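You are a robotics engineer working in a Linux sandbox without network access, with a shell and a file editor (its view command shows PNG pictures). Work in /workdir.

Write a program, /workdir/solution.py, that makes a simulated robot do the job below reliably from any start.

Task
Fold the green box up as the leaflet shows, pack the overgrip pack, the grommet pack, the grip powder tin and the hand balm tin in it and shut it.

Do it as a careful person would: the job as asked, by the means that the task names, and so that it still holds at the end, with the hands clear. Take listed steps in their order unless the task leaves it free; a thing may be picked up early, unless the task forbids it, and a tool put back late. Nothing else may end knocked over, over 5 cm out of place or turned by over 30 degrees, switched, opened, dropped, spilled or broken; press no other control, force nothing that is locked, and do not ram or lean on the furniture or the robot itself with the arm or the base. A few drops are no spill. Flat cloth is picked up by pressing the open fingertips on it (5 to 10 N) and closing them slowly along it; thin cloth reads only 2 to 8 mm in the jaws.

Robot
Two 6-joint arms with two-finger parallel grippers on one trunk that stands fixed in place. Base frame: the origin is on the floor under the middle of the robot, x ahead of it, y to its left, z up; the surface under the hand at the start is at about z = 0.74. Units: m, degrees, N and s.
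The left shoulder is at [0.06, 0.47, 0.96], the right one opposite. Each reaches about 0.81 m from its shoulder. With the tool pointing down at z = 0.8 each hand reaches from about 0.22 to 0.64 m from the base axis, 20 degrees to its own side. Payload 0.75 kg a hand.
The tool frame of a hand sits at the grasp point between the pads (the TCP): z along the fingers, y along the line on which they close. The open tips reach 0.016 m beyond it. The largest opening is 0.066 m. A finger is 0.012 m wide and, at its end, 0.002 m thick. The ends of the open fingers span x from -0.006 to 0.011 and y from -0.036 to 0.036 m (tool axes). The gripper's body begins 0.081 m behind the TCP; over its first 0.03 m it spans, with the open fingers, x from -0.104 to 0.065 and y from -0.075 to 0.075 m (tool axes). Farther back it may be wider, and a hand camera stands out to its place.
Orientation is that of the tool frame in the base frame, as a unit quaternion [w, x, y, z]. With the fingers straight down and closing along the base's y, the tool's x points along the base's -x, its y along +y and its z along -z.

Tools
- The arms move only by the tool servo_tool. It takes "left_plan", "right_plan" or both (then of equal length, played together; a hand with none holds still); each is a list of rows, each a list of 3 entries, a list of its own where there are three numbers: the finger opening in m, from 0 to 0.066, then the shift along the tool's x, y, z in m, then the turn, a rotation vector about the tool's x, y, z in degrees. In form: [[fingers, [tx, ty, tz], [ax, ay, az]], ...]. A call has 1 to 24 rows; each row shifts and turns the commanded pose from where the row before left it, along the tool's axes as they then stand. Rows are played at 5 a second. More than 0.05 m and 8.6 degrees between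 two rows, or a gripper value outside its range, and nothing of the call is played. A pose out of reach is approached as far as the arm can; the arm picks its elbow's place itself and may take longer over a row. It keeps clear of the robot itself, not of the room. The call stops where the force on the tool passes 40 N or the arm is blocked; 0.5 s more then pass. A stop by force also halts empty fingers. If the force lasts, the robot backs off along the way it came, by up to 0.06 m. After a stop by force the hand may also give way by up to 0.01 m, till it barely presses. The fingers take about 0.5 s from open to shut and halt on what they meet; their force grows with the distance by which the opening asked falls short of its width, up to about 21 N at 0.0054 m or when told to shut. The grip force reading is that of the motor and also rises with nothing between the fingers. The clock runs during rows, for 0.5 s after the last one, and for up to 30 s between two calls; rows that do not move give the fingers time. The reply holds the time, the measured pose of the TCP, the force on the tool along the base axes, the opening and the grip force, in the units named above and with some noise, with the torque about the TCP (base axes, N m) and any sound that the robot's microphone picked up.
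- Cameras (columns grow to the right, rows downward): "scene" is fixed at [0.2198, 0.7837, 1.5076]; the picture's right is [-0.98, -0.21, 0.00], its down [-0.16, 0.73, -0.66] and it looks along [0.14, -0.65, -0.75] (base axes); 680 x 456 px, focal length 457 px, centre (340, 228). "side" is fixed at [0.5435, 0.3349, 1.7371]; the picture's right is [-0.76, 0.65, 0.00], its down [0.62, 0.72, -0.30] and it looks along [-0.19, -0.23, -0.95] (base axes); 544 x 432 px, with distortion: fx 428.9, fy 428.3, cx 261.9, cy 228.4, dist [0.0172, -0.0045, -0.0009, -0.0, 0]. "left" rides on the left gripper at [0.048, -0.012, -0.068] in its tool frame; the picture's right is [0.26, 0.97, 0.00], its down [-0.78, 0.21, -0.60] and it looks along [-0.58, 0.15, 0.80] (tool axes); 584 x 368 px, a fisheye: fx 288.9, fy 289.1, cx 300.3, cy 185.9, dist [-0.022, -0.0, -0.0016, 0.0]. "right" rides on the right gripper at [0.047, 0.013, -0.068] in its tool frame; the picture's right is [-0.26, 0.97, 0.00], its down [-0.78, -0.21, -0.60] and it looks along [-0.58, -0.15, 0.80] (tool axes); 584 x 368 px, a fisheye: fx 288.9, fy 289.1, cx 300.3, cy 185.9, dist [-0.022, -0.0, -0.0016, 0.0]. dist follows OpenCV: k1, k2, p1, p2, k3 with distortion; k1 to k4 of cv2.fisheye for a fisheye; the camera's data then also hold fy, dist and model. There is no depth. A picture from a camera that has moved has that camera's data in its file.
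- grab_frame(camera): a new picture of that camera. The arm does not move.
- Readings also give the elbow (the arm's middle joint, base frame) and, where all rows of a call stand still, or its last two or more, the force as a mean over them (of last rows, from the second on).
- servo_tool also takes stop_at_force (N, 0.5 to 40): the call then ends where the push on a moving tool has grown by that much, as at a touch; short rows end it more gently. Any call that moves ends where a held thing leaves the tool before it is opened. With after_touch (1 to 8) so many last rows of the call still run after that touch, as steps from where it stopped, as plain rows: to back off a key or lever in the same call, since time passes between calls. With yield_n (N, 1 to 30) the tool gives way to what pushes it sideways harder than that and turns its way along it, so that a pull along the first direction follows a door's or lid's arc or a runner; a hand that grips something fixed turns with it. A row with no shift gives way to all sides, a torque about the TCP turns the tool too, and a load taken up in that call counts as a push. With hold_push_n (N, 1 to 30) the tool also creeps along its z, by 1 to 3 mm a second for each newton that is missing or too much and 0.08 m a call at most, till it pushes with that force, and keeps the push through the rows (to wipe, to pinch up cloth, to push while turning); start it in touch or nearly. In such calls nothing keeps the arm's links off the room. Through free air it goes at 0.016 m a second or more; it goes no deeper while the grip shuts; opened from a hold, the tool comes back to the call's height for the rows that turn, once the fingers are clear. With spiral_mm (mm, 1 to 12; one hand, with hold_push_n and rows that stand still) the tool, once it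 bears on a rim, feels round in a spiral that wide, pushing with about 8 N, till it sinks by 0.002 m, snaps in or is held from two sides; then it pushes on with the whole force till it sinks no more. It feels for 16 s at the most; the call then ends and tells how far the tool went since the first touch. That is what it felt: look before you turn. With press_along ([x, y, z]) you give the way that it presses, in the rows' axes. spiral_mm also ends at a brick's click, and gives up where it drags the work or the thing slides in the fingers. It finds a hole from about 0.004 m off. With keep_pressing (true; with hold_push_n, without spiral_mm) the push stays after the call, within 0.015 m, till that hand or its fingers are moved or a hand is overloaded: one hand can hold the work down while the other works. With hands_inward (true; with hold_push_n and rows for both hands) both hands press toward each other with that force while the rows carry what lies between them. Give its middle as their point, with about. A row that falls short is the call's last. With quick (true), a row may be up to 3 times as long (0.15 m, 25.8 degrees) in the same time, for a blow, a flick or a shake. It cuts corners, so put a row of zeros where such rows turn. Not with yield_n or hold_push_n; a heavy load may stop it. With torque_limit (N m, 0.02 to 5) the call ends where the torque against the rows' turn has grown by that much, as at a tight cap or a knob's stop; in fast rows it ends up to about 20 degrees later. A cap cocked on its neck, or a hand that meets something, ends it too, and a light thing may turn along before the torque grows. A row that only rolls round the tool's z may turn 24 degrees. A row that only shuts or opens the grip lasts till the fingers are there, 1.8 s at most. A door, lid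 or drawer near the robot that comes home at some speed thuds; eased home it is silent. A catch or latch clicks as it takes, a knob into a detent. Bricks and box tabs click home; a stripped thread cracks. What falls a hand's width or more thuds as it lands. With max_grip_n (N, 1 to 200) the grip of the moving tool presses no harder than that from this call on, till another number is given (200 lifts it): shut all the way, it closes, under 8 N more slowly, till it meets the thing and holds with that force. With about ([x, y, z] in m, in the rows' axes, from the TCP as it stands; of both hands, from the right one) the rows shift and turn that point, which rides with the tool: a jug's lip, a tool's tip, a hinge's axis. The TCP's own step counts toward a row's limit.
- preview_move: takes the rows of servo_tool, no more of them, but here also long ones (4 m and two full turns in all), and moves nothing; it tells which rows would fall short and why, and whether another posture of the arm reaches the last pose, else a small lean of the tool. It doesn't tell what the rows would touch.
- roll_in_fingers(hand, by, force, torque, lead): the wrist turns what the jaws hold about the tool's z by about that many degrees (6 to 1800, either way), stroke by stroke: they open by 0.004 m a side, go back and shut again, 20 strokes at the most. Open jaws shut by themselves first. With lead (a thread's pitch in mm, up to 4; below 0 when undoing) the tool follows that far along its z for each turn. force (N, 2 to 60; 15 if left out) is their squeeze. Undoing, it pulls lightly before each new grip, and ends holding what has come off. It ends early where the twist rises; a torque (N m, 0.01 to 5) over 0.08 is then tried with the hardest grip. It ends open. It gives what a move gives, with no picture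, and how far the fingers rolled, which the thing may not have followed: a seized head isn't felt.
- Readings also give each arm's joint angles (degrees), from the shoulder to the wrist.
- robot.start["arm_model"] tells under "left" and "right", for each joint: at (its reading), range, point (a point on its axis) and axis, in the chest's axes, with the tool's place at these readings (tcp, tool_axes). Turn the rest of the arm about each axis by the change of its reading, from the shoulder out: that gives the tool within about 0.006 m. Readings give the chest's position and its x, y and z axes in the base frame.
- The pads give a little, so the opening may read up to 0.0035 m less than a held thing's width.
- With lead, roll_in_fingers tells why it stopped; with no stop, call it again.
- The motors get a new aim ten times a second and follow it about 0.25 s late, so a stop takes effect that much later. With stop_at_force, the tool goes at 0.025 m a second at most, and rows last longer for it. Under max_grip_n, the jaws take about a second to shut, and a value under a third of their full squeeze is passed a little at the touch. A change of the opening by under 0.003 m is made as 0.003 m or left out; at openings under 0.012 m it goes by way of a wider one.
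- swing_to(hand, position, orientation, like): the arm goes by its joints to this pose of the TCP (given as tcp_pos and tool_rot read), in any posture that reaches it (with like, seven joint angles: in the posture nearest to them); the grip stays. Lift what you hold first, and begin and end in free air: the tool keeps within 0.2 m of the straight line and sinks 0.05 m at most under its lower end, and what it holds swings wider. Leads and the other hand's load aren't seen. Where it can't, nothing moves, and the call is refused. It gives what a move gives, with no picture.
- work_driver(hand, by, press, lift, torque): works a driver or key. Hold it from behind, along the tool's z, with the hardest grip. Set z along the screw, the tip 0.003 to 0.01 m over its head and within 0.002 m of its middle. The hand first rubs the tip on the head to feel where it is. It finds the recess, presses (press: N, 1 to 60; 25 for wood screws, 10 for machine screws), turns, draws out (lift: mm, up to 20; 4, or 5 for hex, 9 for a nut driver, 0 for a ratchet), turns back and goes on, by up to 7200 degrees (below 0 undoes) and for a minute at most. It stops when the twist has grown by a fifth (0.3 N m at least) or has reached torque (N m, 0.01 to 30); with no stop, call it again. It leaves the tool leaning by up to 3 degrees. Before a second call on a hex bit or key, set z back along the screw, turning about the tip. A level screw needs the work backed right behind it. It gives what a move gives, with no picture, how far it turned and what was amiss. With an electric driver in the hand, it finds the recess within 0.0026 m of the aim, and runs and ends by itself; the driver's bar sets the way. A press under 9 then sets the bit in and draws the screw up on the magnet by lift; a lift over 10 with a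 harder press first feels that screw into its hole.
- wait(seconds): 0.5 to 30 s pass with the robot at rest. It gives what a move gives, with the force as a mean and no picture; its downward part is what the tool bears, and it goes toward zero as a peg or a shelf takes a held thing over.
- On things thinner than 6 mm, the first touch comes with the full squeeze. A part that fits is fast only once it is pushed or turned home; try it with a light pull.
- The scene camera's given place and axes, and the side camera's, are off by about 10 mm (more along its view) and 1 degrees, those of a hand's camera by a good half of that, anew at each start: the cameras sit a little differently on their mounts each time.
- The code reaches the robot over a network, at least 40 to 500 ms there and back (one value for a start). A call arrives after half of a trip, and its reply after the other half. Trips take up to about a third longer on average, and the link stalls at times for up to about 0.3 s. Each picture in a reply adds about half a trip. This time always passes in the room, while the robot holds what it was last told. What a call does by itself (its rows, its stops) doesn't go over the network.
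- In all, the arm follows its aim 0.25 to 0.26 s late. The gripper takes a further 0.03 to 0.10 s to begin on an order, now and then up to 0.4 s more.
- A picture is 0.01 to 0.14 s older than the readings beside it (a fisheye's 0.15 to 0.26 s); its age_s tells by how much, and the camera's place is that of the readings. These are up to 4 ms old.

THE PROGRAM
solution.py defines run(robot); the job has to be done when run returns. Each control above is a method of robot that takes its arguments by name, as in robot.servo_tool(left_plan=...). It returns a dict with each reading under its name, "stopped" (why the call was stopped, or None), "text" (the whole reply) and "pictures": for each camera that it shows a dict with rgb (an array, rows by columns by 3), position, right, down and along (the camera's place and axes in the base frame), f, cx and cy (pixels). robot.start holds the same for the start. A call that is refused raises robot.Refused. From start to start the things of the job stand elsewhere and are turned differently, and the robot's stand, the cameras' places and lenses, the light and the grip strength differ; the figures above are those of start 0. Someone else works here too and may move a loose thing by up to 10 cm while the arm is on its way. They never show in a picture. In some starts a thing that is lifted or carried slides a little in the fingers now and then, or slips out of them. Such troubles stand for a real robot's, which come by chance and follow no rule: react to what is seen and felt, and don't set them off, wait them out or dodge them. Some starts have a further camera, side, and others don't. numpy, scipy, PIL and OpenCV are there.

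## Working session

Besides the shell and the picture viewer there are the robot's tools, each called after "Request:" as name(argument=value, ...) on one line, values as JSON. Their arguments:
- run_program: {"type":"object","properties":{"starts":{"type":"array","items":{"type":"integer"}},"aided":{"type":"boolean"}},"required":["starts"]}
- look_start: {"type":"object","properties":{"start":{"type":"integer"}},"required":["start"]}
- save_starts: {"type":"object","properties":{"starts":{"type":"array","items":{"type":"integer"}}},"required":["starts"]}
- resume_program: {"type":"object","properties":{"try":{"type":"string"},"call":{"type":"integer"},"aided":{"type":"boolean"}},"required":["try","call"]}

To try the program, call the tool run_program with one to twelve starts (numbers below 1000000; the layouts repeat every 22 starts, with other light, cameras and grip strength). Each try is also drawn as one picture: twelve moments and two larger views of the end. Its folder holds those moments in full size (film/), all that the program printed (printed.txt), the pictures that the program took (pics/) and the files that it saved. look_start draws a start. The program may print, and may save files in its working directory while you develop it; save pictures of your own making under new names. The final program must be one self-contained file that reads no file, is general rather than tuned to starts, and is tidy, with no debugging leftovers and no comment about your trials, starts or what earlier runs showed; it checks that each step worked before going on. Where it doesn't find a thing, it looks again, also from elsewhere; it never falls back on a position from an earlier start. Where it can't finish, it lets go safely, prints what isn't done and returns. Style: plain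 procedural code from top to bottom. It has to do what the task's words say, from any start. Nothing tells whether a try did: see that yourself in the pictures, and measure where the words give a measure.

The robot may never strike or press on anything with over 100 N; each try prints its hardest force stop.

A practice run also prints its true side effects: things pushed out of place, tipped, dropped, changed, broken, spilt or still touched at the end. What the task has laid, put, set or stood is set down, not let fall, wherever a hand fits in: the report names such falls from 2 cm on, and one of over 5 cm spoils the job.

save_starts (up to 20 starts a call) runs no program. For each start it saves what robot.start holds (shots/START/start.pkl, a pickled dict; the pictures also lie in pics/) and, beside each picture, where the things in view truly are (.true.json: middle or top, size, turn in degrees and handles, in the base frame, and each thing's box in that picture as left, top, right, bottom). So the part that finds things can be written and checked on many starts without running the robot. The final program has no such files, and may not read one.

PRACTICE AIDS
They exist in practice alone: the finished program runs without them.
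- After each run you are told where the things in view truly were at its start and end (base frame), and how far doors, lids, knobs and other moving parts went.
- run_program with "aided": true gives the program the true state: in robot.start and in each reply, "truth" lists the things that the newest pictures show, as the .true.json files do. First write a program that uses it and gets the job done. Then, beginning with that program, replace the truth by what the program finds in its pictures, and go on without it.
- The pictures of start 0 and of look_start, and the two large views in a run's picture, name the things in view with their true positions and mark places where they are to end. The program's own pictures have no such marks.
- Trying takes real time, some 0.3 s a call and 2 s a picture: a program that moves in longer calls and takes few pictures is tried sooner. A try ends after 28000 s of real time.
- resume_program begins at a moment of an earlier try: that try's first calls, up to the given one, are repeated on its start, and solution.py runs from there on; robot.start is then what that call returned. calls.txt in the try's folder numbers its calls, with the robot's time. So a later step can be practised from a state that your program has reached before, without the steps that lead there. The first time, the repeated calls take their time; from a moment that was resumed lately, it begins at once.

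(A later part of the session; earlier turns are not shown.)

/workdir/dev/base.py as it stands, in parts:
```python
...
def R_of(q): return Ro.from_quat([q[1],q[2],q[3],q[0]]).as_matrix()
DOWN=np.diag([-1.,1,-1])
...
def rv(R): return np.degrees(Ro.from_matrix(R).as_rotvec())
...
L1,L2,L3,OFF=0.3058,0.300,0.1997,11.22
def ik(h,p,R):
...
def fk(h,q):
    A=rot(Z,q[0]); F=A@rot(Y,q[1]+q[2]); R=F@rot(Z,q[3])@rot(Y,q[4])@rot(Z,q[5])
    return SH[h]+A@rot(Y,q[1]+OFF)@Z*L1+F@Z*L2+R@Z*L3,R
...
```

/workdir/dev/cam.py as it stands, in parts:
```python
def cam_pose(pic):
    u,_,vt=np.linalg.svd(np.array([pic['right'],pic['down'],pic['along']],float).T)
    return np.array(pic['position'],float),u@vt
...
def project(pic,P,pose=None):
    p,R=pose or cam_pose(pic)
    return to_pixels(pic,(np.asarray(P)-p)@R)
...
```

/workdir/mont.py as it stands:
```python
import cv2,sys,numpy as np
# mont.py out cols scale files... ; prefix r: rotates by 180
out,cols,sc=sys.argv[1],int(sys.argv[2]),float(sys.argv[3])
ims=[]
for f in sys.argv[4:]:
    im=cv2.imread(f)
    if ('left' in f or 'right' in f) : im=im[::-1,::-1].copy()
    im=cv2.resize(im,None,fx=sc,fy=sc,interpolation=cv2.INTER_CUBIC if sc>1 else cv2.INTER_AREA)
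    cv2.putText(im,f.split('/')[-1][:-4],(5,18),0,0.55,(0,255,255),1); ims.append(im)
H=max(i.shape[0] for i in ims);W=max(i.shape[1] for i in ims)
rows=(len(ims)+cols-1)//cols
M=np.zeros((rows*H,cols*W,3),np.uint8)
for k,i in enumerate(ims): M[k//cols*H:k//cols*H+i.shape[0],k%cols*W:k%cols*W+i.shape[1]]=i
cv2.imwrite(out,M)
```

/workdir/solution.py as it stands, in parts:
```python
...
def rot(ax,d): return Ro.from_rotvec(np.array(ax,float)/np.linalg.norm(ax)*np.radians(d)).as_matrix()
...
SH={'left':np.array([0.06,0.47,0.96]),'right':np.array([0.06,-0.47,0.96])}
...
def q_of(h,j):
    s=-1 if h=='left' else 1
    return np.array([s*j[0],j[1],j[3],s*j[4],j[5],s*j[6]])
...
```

View /workdir/v/m.png

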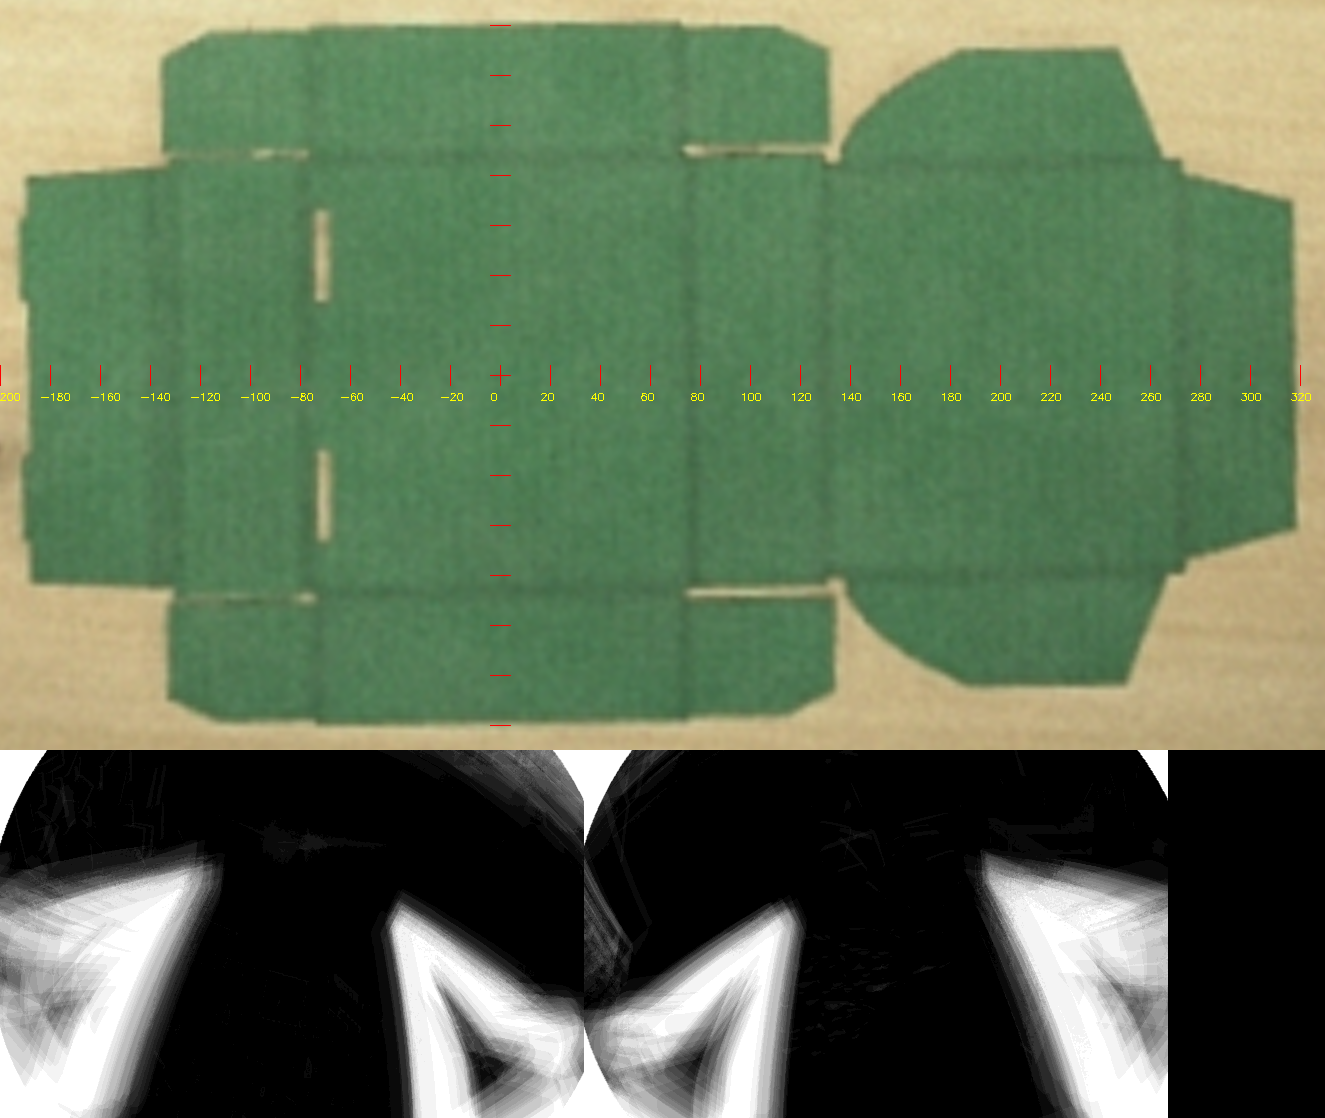

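```bash
cd /workdir
cat > dev/outline.py <<'E'
HALF=[(0,-188.5),(31,-188.5),(32,-191.3),(64,-191.3),(65,-188.5),(81,-188.5),(83.5,-136.3),(83.5,-129.5),(86,-129.5),(86,-76.5),(86.5,-73.3),(89.5,-73.3),(89.5,-133),(129,-133),(138,-114),(138,-73.3),(139.5,-73.3),
(139.5,73.3),(138,73.3),(138,114),(129,133),(89.5,133),(89.5,73.3),(86.5,73.3),(86,76.5),(86,129.4),(82.5,129.4),(82.5,136),(93,141),(103,150),(112,160),(120,172),(127.5,186),(127.5,249),(82.5,266),(82.5,272.5),(77,272.5),(66,317.5),(0,317.5)]
def outline_samples(half,step=0.004):
    h=np.array(half)/1000; P=[];N=[];I=[]
    for s in(1,-1):
        for i,(a,b) in enumerate(zip(h[:-1],h[1:])):
            L=np.linalg.norm(b-a)
            if L<0.008 or (max(a[0],b[0])<0.09 and min(a[0],b[0])>0.085): continue
            n=np.array([b[1]-a[1],a[0]-b[0]])/L
            for t in np.linspace(0.0025/L,1-0.0025/L,max(2,int(L/step))):
                p=a+t*(b-a); P.append([s*p[0],p[1],0]); N.append([s*n[0],n[1],0]); I.append((i,t))
    return np.array(P),np.array(N),np.array(I)
def find_edges(pic,pose,P,N,rng):
    from scipy.ndimage import gaussian_filter1d
    uv=project(pic,P,pose); T=np.cross(N,Z); t=project(pic,P+T*1e-3,pose)-uv; t/=np.linalg.norm(t,axis=1)[:,None]
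    n=t[:,::-1]*[1,-1]; n*=np.sign(((project(pic,P+N*1e-3,pose)-uv)*n).sum(1))[:,None]
    s=np.arange(-rng-5,rng+5.01,0.5); q=(uv[:,None]+n[:,None]*s[None,:,None]).astype(np.float32)
    c=cv2.remap(pic['rgb'].astype(np.float32),q[...,0],q[...,1],cv2.INTER_LINEAR)
    g=(c[...,1]-c[...,0])/(c[...,1]+c[...,0]+10)
    d=gaussian_filter1d(c[...,0],1.5,axis=1,order=1)
    ok=(np.roll(g,9,1)>0.08)&(np.roll(g,-7,1)<0.01)&(np.roll(c[...,0],-7,1)>80); ok[:,:10]=0; ok[:,-10:]=0
    e=d*ok; k=e.argmax(1).clip(1,len(s)-2); i=np.arange(len(P)); good=(e[i,k]>2)&(d[i,k]>=d[i,k-1])&(d[i,k]>=d[i,k+1])
    off=s[k]+0.25*(d[i,k-1]-d[i,k+1])/(d[i,k-1]-2*d[i,k]+d[i,k+1]-1e-9)
    return good,uv+n*off[:,None],n
E
cat > t4.py <<'E'
for f in('base','cam','outline'): exec(open(f'dev/{f}.py').read())
from scipy.optimize import least_squares
log=pickle.load(open('runs/004_start1/log.pkl','rb'))
o=np.array([0.3747,0.0302,0.743]);RB=rot(Z,4.03)
P,N,I=outline_samples(HALF); P=P@RB.T+o; N=N@RB.T
res=[];out=[]
for k,(h,r,pic,_) in enumerate(log[:26]):
    p0,R0=cam_pose(pic); x=np.zeros(6)
    pose=lambda x:(p0+x[:3],Ro.from_rotvec(x[3:]).as_matrix()@R0)
    for rng in(25,25,12,6,3,3):
        Q=P-0.003*Z*(((pose(x)[0]-P)*N).sum(1)>0)[:,None]
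        good,uv,n=find_edges(pic,pose(x),Q,N,rng)
        f=lambda x:np.r_[((project(pic,Q[good],pose(x))-uv[good])*n[good]).sum(1),x[:3]/0.05,x[3:]/0.2]
        s=least_squares(f,x,loss='soft_l1' if rng>6 else 'cauchy',f_scale=rng/6); x=s.x
    sd=np.sqrt(np.diag(np.linalg.inv(s.jac.T@s.jac)))*0.5
    if good.sum()<60: continue
    p1,R1=pose(x)
    if h in SH:
        tcp=np.array(r[h+'_tcp_pos']); dt=p1+R1@R0.T@(tcp-p0)-tcp; q=q_of(h,r[h+'_joint angles']); A=rot(Z,q[0])
        print(k,h,good.sum(),'med %.2f'%np.median(abs(s.fun)),'dtcp(arm)',(1000*A.T@dt).round(1),'drot(arm)',np.degrees(A.T@x[3:]).round(1),'sd %.1f'%(1000*sd[:3].max()),q.round(0))
        out.append((h,r,pic,p1,R1))
    sc=((project(pic,Q[good]+N[good]*1e-3,pose(x))-project(pic,Q[good],pose(x)))*n[good]).sum(1)
    res+=[(*i,-e/c,c) for i,e,c in zip(I[good],s.fun,sc)]
res=np.array(res)
for i in np.unique(res[:,0]).astype(int):
    m=res[res[:,0]==i]; print(HALF[i],HALF[i+1],len(m),[round(float(np.median(m[(m[:,1]>=a)&(m[:,1]<b),2])),1) for a,b in((0,.35),(.65,1))])
E
python3 t4.py
```

```text
0 left 281 med 0.16 dtcp(arm) [ 1.1 -5.7 10.7] drot(arm) [-2.3 -1.4 -0.3] sd 0.9 [-26.  29.  70. -14. 109. -28.]
1 left 272 med 0.20 dtcp(arm) [ 1.  -6.5 12.3] drot(arm) [-2.1 -1.7 -0.6] sd 1.0 [-43.  42.  46. -22. 113. -48.]
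2 left 169 med 0.22 dtcp(arm) [ 2.1 -7.1 10.5] drot(arm) [-2.  -1.5  0.3] sd 0.7 [-29.  29.  91. -15.  88. -25.]
3 left 95 med 0.13 dtcp(arm) [-1.2 -8.8  9.2] drot(arm) [-1.2 -1.1  0.1] sd 0.8 [-33.  20. 104.  -1.  57. -32.]
4 left 155 med 0.16 dtcp(arm) [  0.1 -10.5   8.8] drot(arm) [-1.  -1.2  0. ] sd 0.8 [-50.  22. 102.  -1.  55. -49.]
5 left 136 med 0.18 dtcp(arm) [-1.7 -9.6  8.8] drot(arm) [-1.1 -1.3 -0.2] sd 0.5 [-40.  36.  79.  -1.  65. -40.]
6 left 215 med 0.19 dtcp(arm) [  2.5 -11.    9.2] drot(arm) [-1.3 -1.  -0.3] sd 0.4 [-63.  41.  69.  -0.  69. -63.]
7 left 109 med 0.10 dtcp(arm) [-10.5  -6.6   8.4] drot(arm) [-1.1 -1.4 -0.4] sd 1.3 [-54.  50.  55.   2.  50.  -6.]
8 left 169 med 0.17 dtcp(arm) [-7.3 -4.6  9.3] drot(arm) [-1.8 -1.2 -0.3] sd 0.9 [-50.  30.  79.  -0.  71.  40.]
9 left 128 med 0.12 dtcp(arm) [-9.9 -1.8  8.7] drot(arm) [-2.  -1.8 -0.8] sd 1.1 [-56.  48.  53.  -6.  71.  35.]
10 left 192 med 0.19 dtcp(arm) [ 4.8 -8.4  9.7] drot(arm) [-1.3 -0.8 -0.4] sd 0.7 [-50.  30.  79.  -0.  72. -95.]
11 left 191 med 0.17 dtcp(arm) [ 7.3 -1.5  9.7] drot(arm) [-1.9 -0.4 -0.5] sd 1.1 [ -50.   27.   74.   -0.   79. -140.]
12 left 142 med 0.21 dtcp(arm) [ 6.  -3.2  9.5] drot(arm) [-1.3 -0.8  0. ] sd 0.9 [ -41.   22.  103.   -0.   55. -131.]
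13 left 115 med 0.11 dtcp(arm) [-9.7 -4.4  6.9] drot(arm) [-1.2 -1.2 -0.3] sd 3.1 [-39.  22.  90.   5.  45. -12.]
15 left 194 med 0.12 dtcp(arm) [-4.7 -7.7 10.7] drot(arm) [-1.7 -1.2 -0.9] sd 1.2 [-15. -20. 113.  -1.  87. -15.]
16 right 226 med 0.19 dtcp(arm) [ 6.  -1.8 -7.6] drot(arm) [-1.3 -0.4  0.7] sd 0.9 [ 46.  32.  61.  17. 104.  48.]
17 right 84 med 0.12 dtcp(arm) [ 9.6  0.7 -2. ] drot(arm) [-1.7 -0.2  1. ] sd 2.3 [47. 36. 75. -0. 69. 47.]
18 right 231 med 0.14 dtcp(arm) [ 8.1  6.8 -4. ] drot(arm) [-0.9 -1.   0.9] sd 0.5 [ 54.  37.  65.  -1.  78. -36.]
19 right 186 med 0.16 dtcp(arm) [11.8  4.4  0.2] drot(arm) [-0.9 -1.2  1. ] sd 0.6 [59. 41. 60. -0. 60. -1.]
20 right 183 med 0.15 dtcp(arm) [ 8.4 -2.8 -1.2] drot(arm) [-1.1 -0.7  0.9] sd 0.6 [59. 40. 67.  0. 50. 89.]
23 right 69 med 0.08 dtcp(arm) [ 9.5 -7.9 -7.1] drot(arm) [-0.9 -0.5  0.7] sd 8.1 [ 26. -16. 110.  -0.  87.  26.]
(0, -188.5) (31, -188.5) 186 [-0.2, -0.1]
(32, -191.3) (64, -191.3) 187 [-0.0, -0.0]
(65, -188.5) (81, -188.5) 79 [-0.3, -0.2]
(81, -188.5) (83.5, -136.3) 267 [-0.0, 0.2]
(89.5, -133) (129, -133) 208 [0.4, 0.4]
(129, -133) (138, -114) 113 [-0.7, -0.4]
(138, -114) (138, -73.3) 226 [-0.1, -0.2]
(139.5, -73.3) (139.5, 73.3) 783 [0.2, 0.2]
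(138, 73.3) (138, 114) 231 [-0.2, -0.2]
(138, 114) (129, 133) 131 [-0.6, -0.8]
(129, 133) (89.5, 133) 231 [0.1, 0.2]
(82.5, 136) (93, 141) 42 [0.4, 1.7]
(93, 141) (103, 150) 69 [1.8, 2.1]
(103, 150) (112, 160) 79 [1.8, 1.2]
(112, 160) (120, 172) 75 [0.8, 0.5]
(120, 172) (127.5, 186) 71 [0.2, -0.2]
(127.5, 186) (127.5, 249) 359 [-0.3, -0.3]
(127.5, 249) (82.5, 266) 260 [-0.2, 0.2]
(77, 272.5) (66, 317.5) 248 [0.3, -0.2]
(66, 317.5) (0, 317.5) 375 [0.2, 0.1]
```

```bash
cd /workdir; cat >> dev/base.py <<'E'
def jac(h,q):
    A=rot(Z,q[0]); F=A@rot(Y,q[1]+q[2]); G=F@rot(Z,q[3]); p,R=fk(h,q)
    e=SH[h]+A@rot(Y,q[1]+OFF)@Z*L1; w=e+F@Z*L2
    ax=np.array([Z,A@Y,A@Y,F@Z,G@Y,R@Z]); pt=np.array([SH[h],SH[h],e,w,w,w])
    return np.vstack([np.cross(ax,p-pt).T,ax.T])
E
cat > dev/e3.py <<'E'
def run(robot):
    s=robot.start
    cmd={h:[np.array(s[h+'_tcp_pos']),R_of(s[h+'_tool_rot'])] for h in('left','right')}
    log=[];mv=[]
    box=[t for t in s['truth'] if t['name']=='green box'][0]; o=np.array(box['centre']); RB=rot(Z,box['yaw'])
    def go(h,p,R,g=0.066,v=0.03,hold=0):
        p0,R0=cmd[h]; p=np.array(p,float); q=ik(h,p,R); q0=ik(h,p0,R0)
        w=rv(R0.T@R)
        n=min(24-hold,int(max(np.linalg.norm(p-p0)/v,np.linalg.norm(w)/8))+1)
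        rows=[];Rc=R0;path=[q0]
        for i in range(n):
            rows.append([g,list(Rc.T@(p-p0)/n),list(w/n)]); Rc=Rc@Ro.from_rotvec(np.radians(w)/n).as_matrix(); path.append(ik(h,p0+(p-p0)*(i+1)/n,Rc))
        r=robot.servo_tool(**{h+'_plan':rows+[[g,[0,0,0],[0,0,0]]]*hold})
        cmd[h]=[p,R]; r.pop('truth',0); mv.append((h,np.array(path),r))
        if r['stopped'] or 'reach' in r['text']: print(r['text'][-300:])
        return r
    def shot(h):
        r=robot.wait(seconds=0.5); r.pop('truth',0)
        g=robot.grab_frame(camera=h); log.append((h,r,g['pictures'][h],len(mv)))
    rs=np.random.RandomState(int(1000*o[0]))
    for h,oth,sg in(('left','right',1),('right','left',-1)):
        go(oth,[0.3,-sg*0.45,1.05],DOWN)
        for k in range(22):
            while True:
                p=o+RB@[rs.uniform(-.07,.05),rs.uniform(-.22,0.0) if h=='right' else rs.uniform(-.1,.2),rs.uniform(0.07,0.17)]
                az=np.degrees(np.arctan2(*(p-SH[h])[1::-1]))
                R=rot(Z,az)@rot(Y,rs.uniform(-50,20))@rot(X,rs.uniform(-20,20))@rot(Z,rs.uniform(-80,80))@DOWN
                q=ik(h,p,R); c=p+R@[.047,-sg*.013,-.068]; d=R@[-.58,sg*.15,.8]
                if q is None or q[1]>65 or q[2]<28 or q[4]<20 or q[4]>115 or d[2]>-.3 or abs(q[5])>140: continue
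                t=RB.T@(c+d*(0.743-c[2])/d[2]-o)
                if abs(t[0])<.12 and -.2<t[1]<.3 and (p-0.1*R[:,2])[0]>0.28: break
            go(h,p,R); shot(h)
            for j in range(3):
                p2=p+rs.randn(3)*rs.choice([0.002,0.005,0.01]); q=ik(h,p2,R)
                if q is not None and q[2]>20 and q[1]<69: go(h,p2,R,v=0.005,hold=rs.choice([0,0,3]))
        go(h,[0.33,sg*0.05+(o[1] if h=='left' else -0.05),0.84],DOWN)
        for g in(0.066,0.04,0.02,0.0): go(h,*cmd[h],g,hold=3); shot(h)
    pickle.dump((log,mv,s['truth']),open('log.pkl','wb'))
    print(' '*3000)
E
cat dev/base.py dev/e3.py > solution.py
```

```text
(no output)
```

Request:
run_program(starts=[1,20], aided=true)

```text
start 1: the program ran to its end; ended at 392 s after 291 calls; force stops 0; side effects: none; picture: runs/005_start1/film.png
truly, at the start (base frame, m): green box middle [0.375, 0.03, 0.741], turned 4.0 degrees; overgrip pack middle [0.418, -0.375, 0.758], turned 148.0 degrees; green box inside top [0.374, 0.032, 0.743], turned 4.0 degrees; grommet pack middle [0.35, -0.332, 0.758], turned 148.0 degrees; grip powder tin middle [0.475, -0.287, 0.758], turned 148.0 degrees; hand balm tin middle [0.407, -0.244, 0.758], turned 148.0 degrees; green box left side middle [0.262, 0.022, 0.741], turned to -0.0 degrees (shut 90.0, open 0.0); green box front wall middle [0.382, -0.073, 0.741], turned to -0.0 degrees (shut 90.0, open 0.0); green box back wall middle [0.367, 0.133, 0.741], turned to -0.0 degrees (shut 90.0, open 0.0); goods board middle [0.415, -0.308, 0.746], turned 148.0 degrees; green box wall top middle [0.384, -0.103, 0.741], turned to -0.0 degrees (shut 90.0, open 0.0); green box left front ear middle [0.269, -0.08, 0.741], turned to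 -0.0 degrees (shut 90.0, open 0.0); green box right side middle [0.487, 0.038, 0.741], turned to -0.0 degrees (shut 90.0, open 0.0); green box left back ear middle [0.255, 0.125, 0.741], turned to 0.0 degrees (shut 90.0, open 0.0); green box inner wall middle [0.386, -0.132, 0.741], turned to -0.0 degrees (shut 90.0, open 0.0); green box right front ear middle [0.494, -0.064, 0.741], turned to -0.0 degrees (shut 90.0, open 0.0)
truly, at the end (base frame, m): green box middle [0.375, 0.03, 0.741], turned 4.0 degrees; overgrip pack middle [0.418, -0.375, 0.758], turned 148.0 degrees; green box inside top [0.374, 0.032, 0.743], turned 4.0 degrees; grommet pack middle [0.35, -0.332, 0.758], turned 148.0 degrees; grip powder tin middle [0.475, -0.287, 0.758], turned 148.0 degrees; hand balm tin middle [0.407, -0.244, 0.758], turned 148.0 degrees; green box wall top middle [0.384, -0.103, 0.741], turned to -0.0 degrees (shut 90.0, open 0.0); green box front wall middle [0.382, -0.073, 0.741], turned to -0.0 degrees (shut 90.0, open 0.0); green box left front ear middle [0.269, -0.08, 0.741], turned to -0.0 degrees (shut 90.0, open 0.0); green box inner wall middle [0.386, -0.132, 0.741], turned to -0.0 degrees (shut 90.0, open 0.0); green box left side middle [0.262, 0.022, 0.741], turned to -0.0 degrees (shut 90.0, open 0.0); green box right front ear middle [0.494, -0.064, 0.741], turned to -0.0 degrees (shut 90.0, open 0.0); green box right side middle [0.487, 0.038, 0.741], turned to -0.0 degrees (shut 90.0, open 0.0); goods board middle [0.415, -0.308, 0.746], turned 148.0 degrees; green box back wall middle [0.367, 0.133, 0.741], turned to -0.0 degrees (shut 90.0, open 0.0); green box left back ear middle [0.255, 0.125, 0.741], turned to 0.0 degrees (shut 90.0, open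 0.0)
truly, parts that move: green box left side turns from 90 (shut) to 0 (open) degrees: -0 at the start, -0 to -0 on the way, -0 at the end; green box front wall turns from 90 (shut) to 0 (open) degrees: -0 at the start, -0 to -0 on the way, -0 at the end; green box back wall turns from 90 (shut) to 0 (open) degrees: -0 at the start, -0 to -0 on the way, -0 at the end; green box wall top turns from 90 (shut) to 0 (open) degrees: -0 at the start, -0 to -0 on the way, -0 at the end; green box left front ear turns from 90 (shut) to 0 (open) degrees: -0 at the start, -0 to -0 on the way, -0 at the end; green box right side turns from 90 (shut) to 0 (open) degrees: -0 at the start, -0 to -0 on the way, -0 at the end; green box left back ear turns from 90 (shut) to 0 (open) degrees: 0 at the start, 0 to 0 on the way, 0 at the end; green box inner wall turns from 90 (shut) to 0 (open) degrees: -0 at the start, -0 to -0 on the way, -0 at the end

start 20: the program crashed; ended at 296 s after 231 calls; force stops 0; side effects: none; picture: runs/005_start20/film.png
truly, at the start (base frame, m): green box middle [0.406, 0.143, 0.741], turned 14.0 degrees; overgrip pack middle [0.295, -0.122, 0.758], turned -4.0 degrees; green box inside top [0.405, 0.145, 0.743], turned 14.0 degrees; grommet pack middle [0.375, -0.127, 0.758], turned -4.0 degrees; grip powder tin middle [0.286, -0.226, 0.758], turned -4.0 degrees; hand balm tin middle [0.366, -0.232, 0.758], turned -4.0 degrees; green box left side middle [0.296, 0.115, 0.741], turned to -0.0 degrees (shut 90.0, open 0.0); green box left front ear middle [0.322, 0.015, 0.741], turned to -0.0 degrees (shut 90.0, open 0.0); green box front wall middle [0.431, 0.043, 0.741], turned to -0.0 degrees (shut 90.0,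 open 0.0); green box left back ear middle [0.27, 0.214, 0.741], turned to 0.0 degrees (shut 90.0, open 0.0); green box back wall middle [0.38, 0.243, 0.741], turned to -0.0 degrees (shut 90.0, open 0.0); green box wall top middle [0.439, 0.014, 0.741], turned to -0.0 degrees (shut 90.0, open 0.0); goods board middle [0.329, -0.179, 0.746], turned -4.0 degrees; green box inner wall middle [0.446, -0.014, 0.741], turned to -0.0 degrees (shut 90.0, open 0.0); green box right side middle [0.515, 0.171, 0.741], turned to -0.0 degrees (shut 90.0, open 0.0); green box right front ear middle [0.541, 0.072, 0.741], turned to -0.0 degrees (shut 90.0, open 0.0)
truly, at the end (base frame, m): green box middle [0.406, 0.143, 0.741], turned 14.0 degrees; overgrip pack middle [0.295, -0.122, 0.758], turned -4.0 degrees; green box inside top [0.405, 0.145, 0.743], turned 14.0 degrees; grommet pack middle [0.375, -0.127, 0.758], turned -4.0 degrees; grip powder tin middle [0.286, -0.226, 0.758], turned -4.0 degrees; hand balm tin middle [0.366, -0.232, 0.758], turned -4.0 degrees; green box inner wall middle [0.446, -0.014, 0.741], turned to -0.0 degrees (shut 90.0, open 0.0); green box wall top middle [0.439, 0.014, 0.741], turned to -0.0 degrees (shut 90.0, open 0.0); green box front wall middle [0.431, 0.043, 0.741], turned to -0.0 degrees (shut 90.0, open 0.0); green box left front ear middle [0.322, 0.015, 0.741], turned to -0.0 degrees (shut 90.0, open 0.0); goods board middle [0.329, -0.179, 0.746], turned -4.0 degrees; green box right front ear middle [0.541, 0.072, 0.741], turned to -0.0 degrees (shut 90.0, open 0.0); green box left side middle [0.296, 0.115, 0.741], turned to -0.0 degrees (shut 90.0, open 0.0); green box right side middle [0.515, 0.171, 0.741], turned to -0.0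 degrees (shut 90.0, open 0.0); green box lid flap middle [0.332, 0.428, 0.741], turned to 0.0 degrees (shut 90.0, open 0.0); green box back wall middle [0.38, 0.243, 0.741], turned to -0.0 degrees (shut 90.0, open 0.0)
truly, parts that move: green box left side turns from 90 (shut) to 0 (open) degrees: -0 at the start, -0 to -0 on the way, -0 at the end; green box left front ear turns from 90 (shut) to 0 (open) degrees: -0 at the start, -0 to -0 on the way, -0 at the end; green box front wall turns from 90 (shut) to 0 (open) degrees: -0 at the start, -0 to -0 on the way, -0 at the end; green box left back ear turns from 90 (shut) to 0 (open) degrees: 0 at the start, 0 to 0 on the way, 0 at the end; green box back wall turns from 90 (shut) to 0 (open) degrees: -0 at the start, -0 to -0 on the way, -0 at the end; green box wall top turns from 90 (shut) to 0 (open) degrees: -0 at the start, -0 to -0 on the way, -0 at the end; green box inner wall turns from 90 (shut) to 0 (open) degrees: -0 at the start, -0 to -0 on the way, -0 at the end; green box right side turns from 90 (shut) to 0 (open) degrees: -0 at the start, -0 to -0 on the way, -0 at the end
Traceback (most recent call last):
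  File "solution.py", line 62, in run
    go(h,p,R); shot(h)
    ~~^^^^^^^
  File "solution.py", line 44, in go
    cmd[h]=[p,R]; r.pop('truth',0); mv.append((h,np.array(path),r))
                                                 ~~~~~~~~^^^^^^
ValueError: setting an array element with a sequence. The requested array has an inhomogeneous shape after 1 dimensions. The detected shape was (14,) + inhomogeneous part.
```

```bash
cd /workdir; cat > t5.py <<'E'
exec(open('dev/base.py').read())
import glob
for f in sorted(glob.glob('runs/*/log.pkl'))[1:3]:
  log,mv,tr=pickle.load(open(f,'rb')); print(f)
  for h in SH:
    D=[];T=[]
    for hh,path,r in mv:
        if hh!=h: continue
        q=q_of(h,r[h+'_joint angles']); D.append(np.radians(q-path[-1])); T.append(jac(h,q).T@np.r_[r[h+'_contact_force'],r[h+'_torque']])
    D=np.array(D);T=np.array(T)
    for j in range(6):
        k=np.polyfit(D[:,j],T[:,j],1); print(h,j,'kp %.1f off %.2f corr %.3f'%(k[0],np.degrees(-k[1]/k[0]),np.corrcoef(D[:,j],T[:,j])[0,1]),'dq pct',np.degrees(np.percentile(D[:,j],[2,20,50,80,98])).round(2),'tau',np.percentile(T[:,j],[2,20,50,80,98]).round(2))
E
python3 t5.py
```

```text
runs/005_start1/log.pkl
left 0 kp 50.1 off -0.13 corr 0.303 dq pct [-0.61 -0.41 -0.16  0.03  0.18] tau [-1.42 -0.51 -0.1   0.45  1.33]
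left 1 kp -31.3 off 1.29 corr -0.309 dq pct [-0.97 -0.65  0.71  1.55  2.58] tau [-3.13 -0.98  0.25  1.84  4.04]
left 2 kp 225.7 off -0.13 corr 0.635 dq pct [-2.17 -0.83 -0.39  0.39  0.75] tau [-7.05 -4.84 -2.98  4.75  6.87]
left 3 kp 1.9 off 0.93 corr 0.054 dq pct [-0.59 -0.33  0.01  0.22  0.83] tau [-0.39 -0.25 -0.06  0.19  0.41]
left 4 kp -106.4 off -0.28 corr -0.261 dq pct [-0.53 -0.25  0.11  0.39  1.46] tau [-6.38 -3.54 -1.86  2.97  5.73]
left 5 kp 0.4 off 0.37 corr 0.055 dq pct [-0.84 -0.52 -0.23  0.09  0.44] tau [-0.08 -0.04 -0.    0.04  0.07]
right 0 kp 16.2 off 0.03 corr 0.078 dq pct [-0.16 -0.    0.2   0.39  0.63] tau [-1.64 -0.62  0.08  0.7   1.68]
right 1 kp -27.6 off 2.80 corr -0.261 dq pct [-0.57 -0.04  0.85  1.87  2.63] tau [-2.65 -0.83  1.16  2.54  3.84]
right 2 kp 292.4 off -0.41 corr 0.596 dq pct [-1.43 -0.76 -0.3   0.19  0.65] tau [-6.41 -4.61  1.01  5.8   6.59]
right 3 kp 3.0 off -0.72 corr 0.118 dq pct [-2.58 -1.17 -0.79 -0.48 -0.15] tau [-0.49 -0.22 -0.03  0.23  0.43]
right 4 kp -73.8 off 0.50 corr -0.172 dq pct [-0.62 -0.14  0.23  0.63  0.98] tau [-5.04 -2.67  0.38  3.85  5.88]
right 5 kp -1.1 off 0.14 corr -0.246 dq pct [-0.08  0.27  0.58  1.07  2.15] tau [-0.08 -0.05 -0.01  0.03  0.08]
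```

```bash
cd /workdir; cat > plot.py <<'E'
import cv2,numpy as np
COL=[(255,0,0),(0,0,255),(0,160,0),(0,0,0),(200,0,200),(0,160,200)]
def plot(series,title='',W=420,H=260,line=False):
    im=np.full((H,W,3),255,np.uint8); xs=np.concatenate([np.ravel(s[0]) for s in series]); ys=np.concatenate([np.ravel(s[1]) for s in series])
    x0,x1,y0,y1=xs.min(),xs.max()+1e-9,ys.min(),ys.max()+1e-9
    f=lambda x,y:(int(40+(x-x0)/(x1-x0)*(W-50)),int(H-20-(y-y0)/(y1-y0)*(H-40)))
    for t in np.linspace(0,1,5):
        x=x0+t*(x1-x0);y=y0+t*(y1-y0); cv2.line(im,f(x,y0),f(x,y1),(225,)*3); cv2.line(im,f(x0,y),f(x1,y),(225,)*3)
        cv2.putText(im,'%.3g'%x,(f(x,y0)[0]-20,H-5),0,0.35,0); cv2.putText(im,'%.3g'%y,(0,f(x0,y)[1]),0,0.35,0)
    for s,c in zip(series,COL*9):
        pts=[f(x,y) for x,y in zip(*s)]
        for p in pts: cv2.circle(im,p,2,c,-1)
        if line and pts: cv2.polylines(im,[np.array(pts)],False,c)
    cv2.putText(im,title,(50,13),0,0.45,0); return im
def grid(ims,c,f='v/m.png'):
    H=max(i.shape[0] for i in ims);W=max(i.shape[1] for i in ims); M=np.zeros(((len(ims)+c-1)//c*H,c*W,3),np.uint8)
    for k,i in enumerate(ims): M[k//c*H:k//c*H+i.shape[0],k%c*W:k%c*W+i.shape[1]]=i
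    cv2.imwrite(f,M)
E
cat > t5.py <<'E'
exec(open('dev/base.py').read())
from plot import *
log,mv,tr=pickle.load(open('runs/005_start1/log.pkl','rb'))
ims=[]
for h in SH:
    M=[m for m in mv if m[0]==h]
    Q=np.array([ik(h,r[h+'_tcp_pos'],fk(h,q_of(h,r[h+'_joint angles']))[1]) for _,p,r in M]); C=np.array([p[-1] for _,p,r in M]); D=Q-C
    V=np.array([p[-1]-p[-2] for _,p,r in M]); big=np.array([len(p)>3 and abs(p[-1]-p[0]).max()>8 for _,p,r in M])
    for j in(0,1,2,4): ims.append(plot([(V[big,j].clip(-2,2),D[big,j]),(V[~big,j].clip(-2,2),D[~big,j])],f'{h} dq{j} vs last step'))
    dC=np.diff(C,axis=0);dQ=np.diff(Q,axis=0); s=~big[1:]
    for j in(0,1,2,4): ims.append(plot([(dC[s,j].clip(-3,3),(dQ-dC)[s,j])],f'{h} small: change of err{j} vs step'))
    for j in(0,1,2,4): ims.append(plot([(np.arange(len(D)),D[:,j]),(np.where(big)[0],D[big,j])],f'{h} dq{j} vs n',line=False))
grid(ims,4)
E
python3 t5.py
```

```text
(no output)
```

View /workdir/v/m.png

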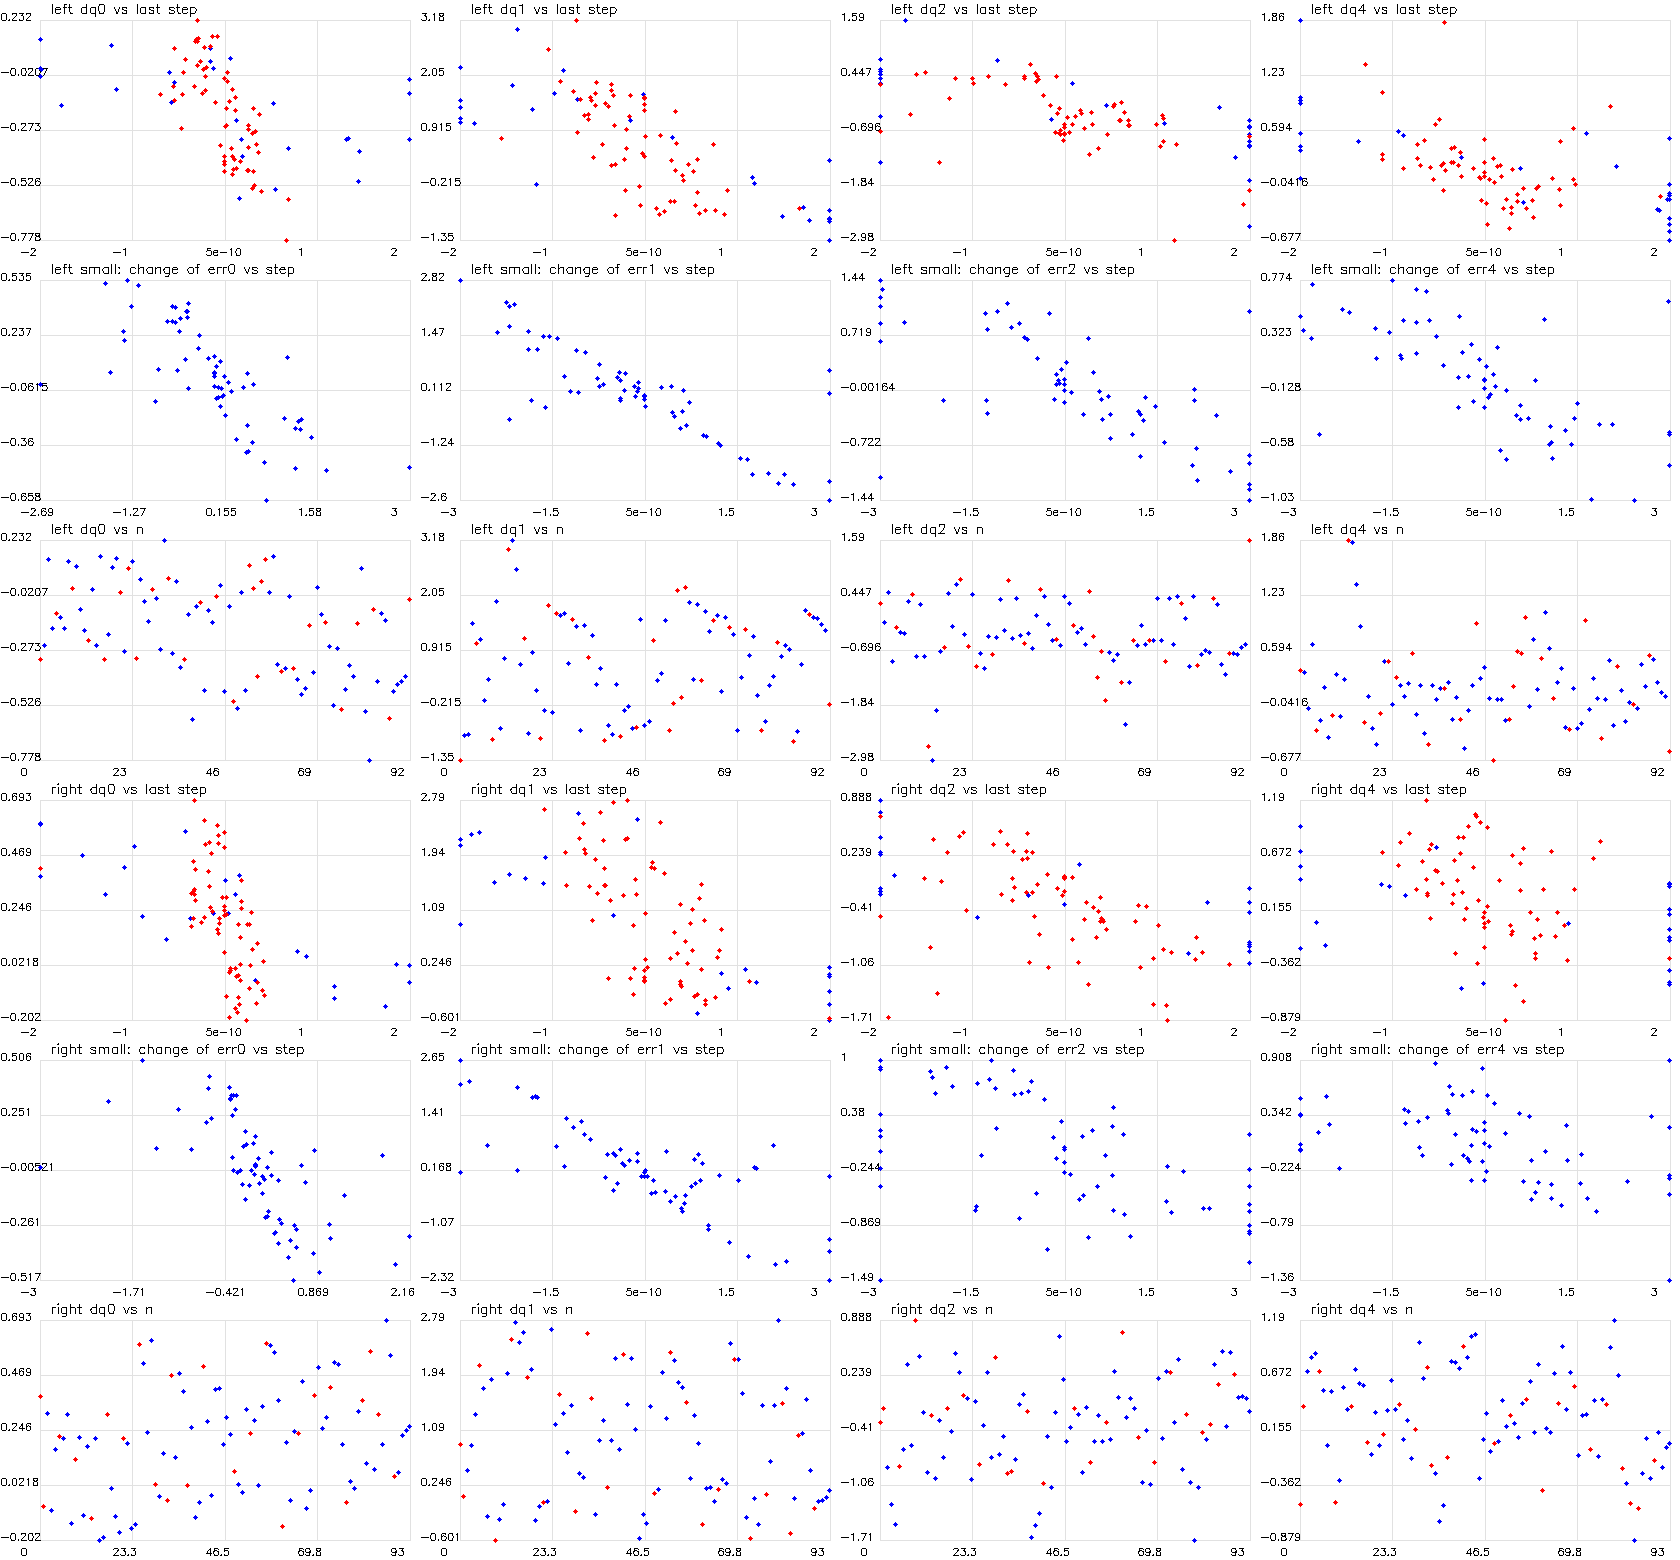

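```bash
cd /workdir; cat >> dev/base.py <<'E'
def loads(q):
    """rough gravity torque on each joint, N m"""
    A=rot(Z,q[0]); F=A@rot(Y,q[1]+q[2]); G=F@rot(Z,q[3]); R=G@rot(Y,q[4])@rot(Z,q[5])
    e=A@rot(Y,q[1]+OFF)@Z*L1; w=e+F@Z*L2
    ms=[(0.8,e*.68),(0.74,e+F@Z*.17),(0.85,w+R@[-.01,0,.085])]
    ax=[Z,A@Y,A@Y,F@Z,G@Y,R@Z]; pt=[0*e,0*e,e,w,w,w]; first=[0,0,1,2,2,2]
    return np.array([sum(np.cross(c-p,-9.81*m*Z)@a for m,c in ms[f:]) for a,p,f in zip(ax,pt,first)])
def q_fine(h,r):
    q=q_of(h,r[h+'_joint angles']); J=jac(h,q)[:3]*np.pi/180
    return q+np.linalg.solve(J.T@J/1e-4**2+np.eye(6)/0.04**2,J.T@(r[h+'_tcp_pos']-fk(h,q)[0])/1e-4**2)
E
cat > t6.py <<'E'
exec(open('dev/base.py').read())
from plot import *
from scipy.optimize import least_squares
log,mv,tr=pickle.load(open('runs/005_start1/log.pkl','rb'))
ims=[]
for h in SH:
    M=[m for m in mv if m[0]==h]
    Q=np.array([q_fine(h,r) for _,p,r in M]); p00=fk(h,M[0][1][0])[0]
    allq=np.vstack([p[1:] for _,p,r in M]); end=np.cumsum([len(p)-1 for _,p,r in M])-1
    B=[]
    for q in allq:
        d=fk(h,q)[0]-p00; A=np.eye(6); A[:3,3:]=np.cross(np.eye(3),d).T; B.append(np.degrees(np.linalg.pinv(jac(h,q),1e-2)@A))
    B=np.array(B); G=np.array([loads(q) for q in allq]); V=np.array([p[-1]-p[-2] for _,p,r in M])
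    def pred(x):
        c=allq+B@x[:6]+G*x[12:18]; b=x[6:12]+abs(G)*x[18:24]; q=M[0][1][0].copy(); o=[]
        for ci,bi in zip(c,b): q=np.clip(q,ci-bi,ci+bi); o.append(q)
        return np.array(o)[end]-V*x[24]
    s=least_squares(lambda x:np.r_[(pred(x)-Q).ravel(),x[12:24]*.5],np.r_[np.zeros(6),.27,1.1,.6,.3,.3,.3,np.zeros(13)],x_scale='jac'); x=s.x
    print(h,'E',1000*x[:3],np.degrees(x[3:6]),'\n b',x[6:12],'\n sag',x[12:18],'\n bG',x[18:24],'lag',x[24],'\n Gmean',abs(G).mean(0),G.std(0))
    e=pred(x)-Q; print(' rms',e.std(0)); dp=np.array([rot(Z,-b[0])@(fk(h,a)[0]-fk(h,b)[0]) for a,b in zip(pred(x),Q)]); print(' pos rms',1000*dp.std(0))
E
python3 t6.py
cat > t7.py <<'E'
for f in('base','cam','outline'): exec(open(f'dev/{f}.py').read())
from scipy.optimize import least_squares
log,mv,tr=pickle.load(open('runs/005_start1/log.pkl','rb'))
o=np.array([0.3747,0.0302,0.743]);RB=rot(Z,4.03)
P,N,I=outline_samples(HALF); P=P@RB.T+o; N=N@RB.T
out=[]
for k,(h,r,pic,m) in enumerate(log):
    p0,R0=cam_pose(pic); x=np.zeros(6)
    pose=lambda x:(p0+x[:3],Ro.from_rotvec(x[3:]).as_matrix()@R0)
    for rng in(40,25,25,12,6,3,3):
        Q=P-0.003*Z*(((pose(x)[0]-P)*N).sum(1)>0)[:,None]
        good,uv,n=find_edges(pic,pose(x),Q,N,rng)
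        f=lambda x:np.r_[((project(pic,Q[good],pose(x))-uv[good])*n[good]).sum(1),x[:3]/0.05,x[3:]/0.2]
        s=least_squares(f,x,loss='soft_l1' if rng>6 else 'cauchy',f_scale=rng/6); x=s.x
    if good.sum()<80 or np.median(abs(s.fun))>0.3: continue
    C=np.linalg.inv(s.jac.T@s.jac)+np.diag([.0007]*3+[.002]*3)**2
    out.append((h,q_fine(h,r),*pose(x),np.linalg.cholesky(np.linalg.inv(C)).T,np.sign(mv[m-1][1][-1]-mv[m-1][1][-2]),p0,R0))
pickle.dump(out,open('poses1.pkl','wb'))
E
cat > t8.py <<'E'
for f in('base','cam','outline'): exec(open(f'dev/{f}.py').read())
from scipy.optimize import least_squares
out=pickle.load(open('poses1.pkl','rb'))
E=lambda v:Ro.from_rotvec(np.radians(v)).as_matrix()
for h in SH:
  D=[d for d in out if d[0]==h]; p,R=fk(h,D[0][1]); cp=R.T@(D[0][6]-p); cR=R.T@D[0][7]; G=[loads(d[1]) for d in D]
  for name,sd in(('offsets',[0,0,0,0]),('+sag',[1,0,0,0]),('+sag+gravity play',[1,1,0,0]),('+sag+dir play',[1,0,1,0]),('sag+base',[1,0,0,1]),('all',[1,1,1,1])):
    S=np.r_[[2]*6,[6]*3,[2]*3,[sd[0]*1+1e-6]*6,[sd[1]*1+1e-6]*6,[sd[2]*1+1e-6]*6,[sd[3]*10+1e-6]*3,[sd[3]*1+1e-6]*3]
    def err(x):
        e=[]
        for d,g in zip(D,G):
            p,R=fk(h,d[1]+x[:6]+x[12:18]*g+x[18:24]*np.tanh(g/0.05)+x[24:30]*d[5]); p=SH[h]+E(x[33:36])@(p-SH[h])+x[30:33]/1000; R=E(x[33:36])@R
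            e.append(np.r_[p+R@(cp+x[6:9]/1000)-d[2],np.radians(rv(R@E(x[9:12])@cR@d[3].T))])
        return np.array(e)
    s=least_squares(lambda u:np.r_[np.concatenate([d[4]@e for d,e in zip(D,err(u*S))]),u],np.zeros(36),loss='soft_l1'); x=s.x*S; e=err(x)
    print(h,len(D),name,'cost %.0f'%s.cost,'med mm',(1000*np.median(abs(e[:,:3]),0)).round(2),'deg',np.degrees(np.median(abs(e[:,3:]),0)).round(2))
    if name in('+sag','all'): print(x.reshape(6,6).round(2))
E
python3 t7.py; python3 t8.py
```

```text
left E [-0.544  -1.8415  9.9241] [-0.9067 -0.7549 -0.0151] 
 b [ 0.1696 -0.1333 -0.1295  0.1122  0.212   0.1727] 
 sag [-0.      0.1477  0.0939  0.5722  0.6349  0.1152] 
 bG [-0.      0.1609  0.1732 -0.1754 -0.0515  0.0476] lag 0.04294331628378802 
 Gmean [0.     7.8248 3.405  0.0879 0.1136 0.0104] [0.     1.2458 0.2574 0.1011 0.1315 0.0135]
 rms [0.1243 0.2725 0.4561 0.1647 0.2668 0.2311]
 pos rms [1.1525 0.8931 1.1622]
right E [-1.4044  1.3229  6.1974] [ 0.0112 -0.8405 -0.1863] 
 b [0.134  0.7234 1.1107 0.1071 0.1548 0.1321] 
 sag [-0.      0.1809  0.0502  0.7285 -0.0202 -0.3697] 
 bG [ 0.      0.0524 -0.2235  0.047   0.0881  0.0502] lag 0.04639822393697119 
 Gmean [0.     7.9153 3.4418 0.1074 0.1148 0.0137] [0.     1.2553 0.2494 0.0961 0.1247 0.0173]
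 rms [0.132  0.1782 0.2645 0.2885 0.2333 0.3186]
 pos rms [0.87   0.8402 1.1634]
left 26 offsets cost 34 med mm [0.51 0.68 0.38] deg [0.12 0.07 0.06]
left 26 +sag cost 29 med mm [0.42 0.71 0.24] deg [0.12 0.05 0.06]
[[ 0.26 -1.01  0.58 -1.75 -0.93  0.51]
 [ 6.41 -5.22 -6.38 -0.11 -0.36  0.82]
 [-0.    0.06  0.    0.23 -0.08 -0.02]
 [-0.    0.    0.    0.   -0.   -0.  ]
 [-0.    0.   -0.   -0.    0.    0.  ]
 [ 0.    0.    0.    0.    0.    0.  ]]
left 26 +sag+gravity play cost 28 med mm [0.43 0.69 0.23] deg [0.13 0.06 0.06]
left 26 +sag+dir play cost 28 med mm [0.45 0.61 0.23] deg [0.12 0.05 0.06]
left 26 sag+base cost 14 med mm [0.41 0.42 0.18] deg [0.08 0.06 0.05]
left 26 all cost 14 med mm [0.42 0.42 0.16] deg [0.08 0.06 0.06]
[[ 0.47  0.18 -0.29 -1.73 -0.67  0.65]
 [ 6.07 -4.65 -9.12 -0.08 -0.29  0.95]
 [-0.    0.   -0.1  -0.23 -0.06 -0.02]
 [-0.    0.05 -0.07 -0.02 -0.04 -0.07]
 [-0.    0.   -0.01  0.02  0.   -0.01]
 [-5.5   1.98 -0.7   0.13  0.08  0.11]]
right 23 offsets cost 42 med mm [0.56 0.51 0.87] deg [0.1  0.09 0.11]
right 23 +sag cost 33 med mm [0.34 0.44 0.7 ] deg [0.09 0.08 0.09]
[[ 0.83 -0.07  0.55 -1.25  0.18  0.09]
 [-6.8   0.42  7.95 -0.18 -0.42 -0.06]
 [-0.    0.01 -0.37  0.48  0.18  0.13]
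 [ 0.   -0.   -0.   -0.    0.    0.  ]
 [-0.   -0.    0.   -0.   -0.    0.  ]
 [ 0.    0.   -0.    0.    0.   -0.  ]]
right 23 +sag+gravity play cost 33 med mm [0.3  0.45 0.66] deg [0.08 0.12 0.09]
right 23 +sag+dir play cost 31 med mm [0.53 0.44 0.62] deg [0.09 0.11 0.09]
right 23 sag+base cost 20 med mm [0.25 0.43 0.3 ] deg [0.07 0.05 0.07]
right 23 all cost 19 med mm [0.19 0.43 0.32] deg [0.05 0.05 0.06]
[[ 0.5  -0.61 -0.29 -1.72  0.09  0.09]
 [-7.16  0.58  6.62 -0.07 -0.29 -0.08]
 [ 0.    0.01 -0.04  0.34 -0.39  0.02]
 [-0.   -0.15 -0.07 -0.04  0.04  0.05]
 [ 0.01 -0.01 -0.01 -0.   -0.02  0.05]
 [-1.15  1.52 -1.31 -0.08  0.84  0.12]]
```

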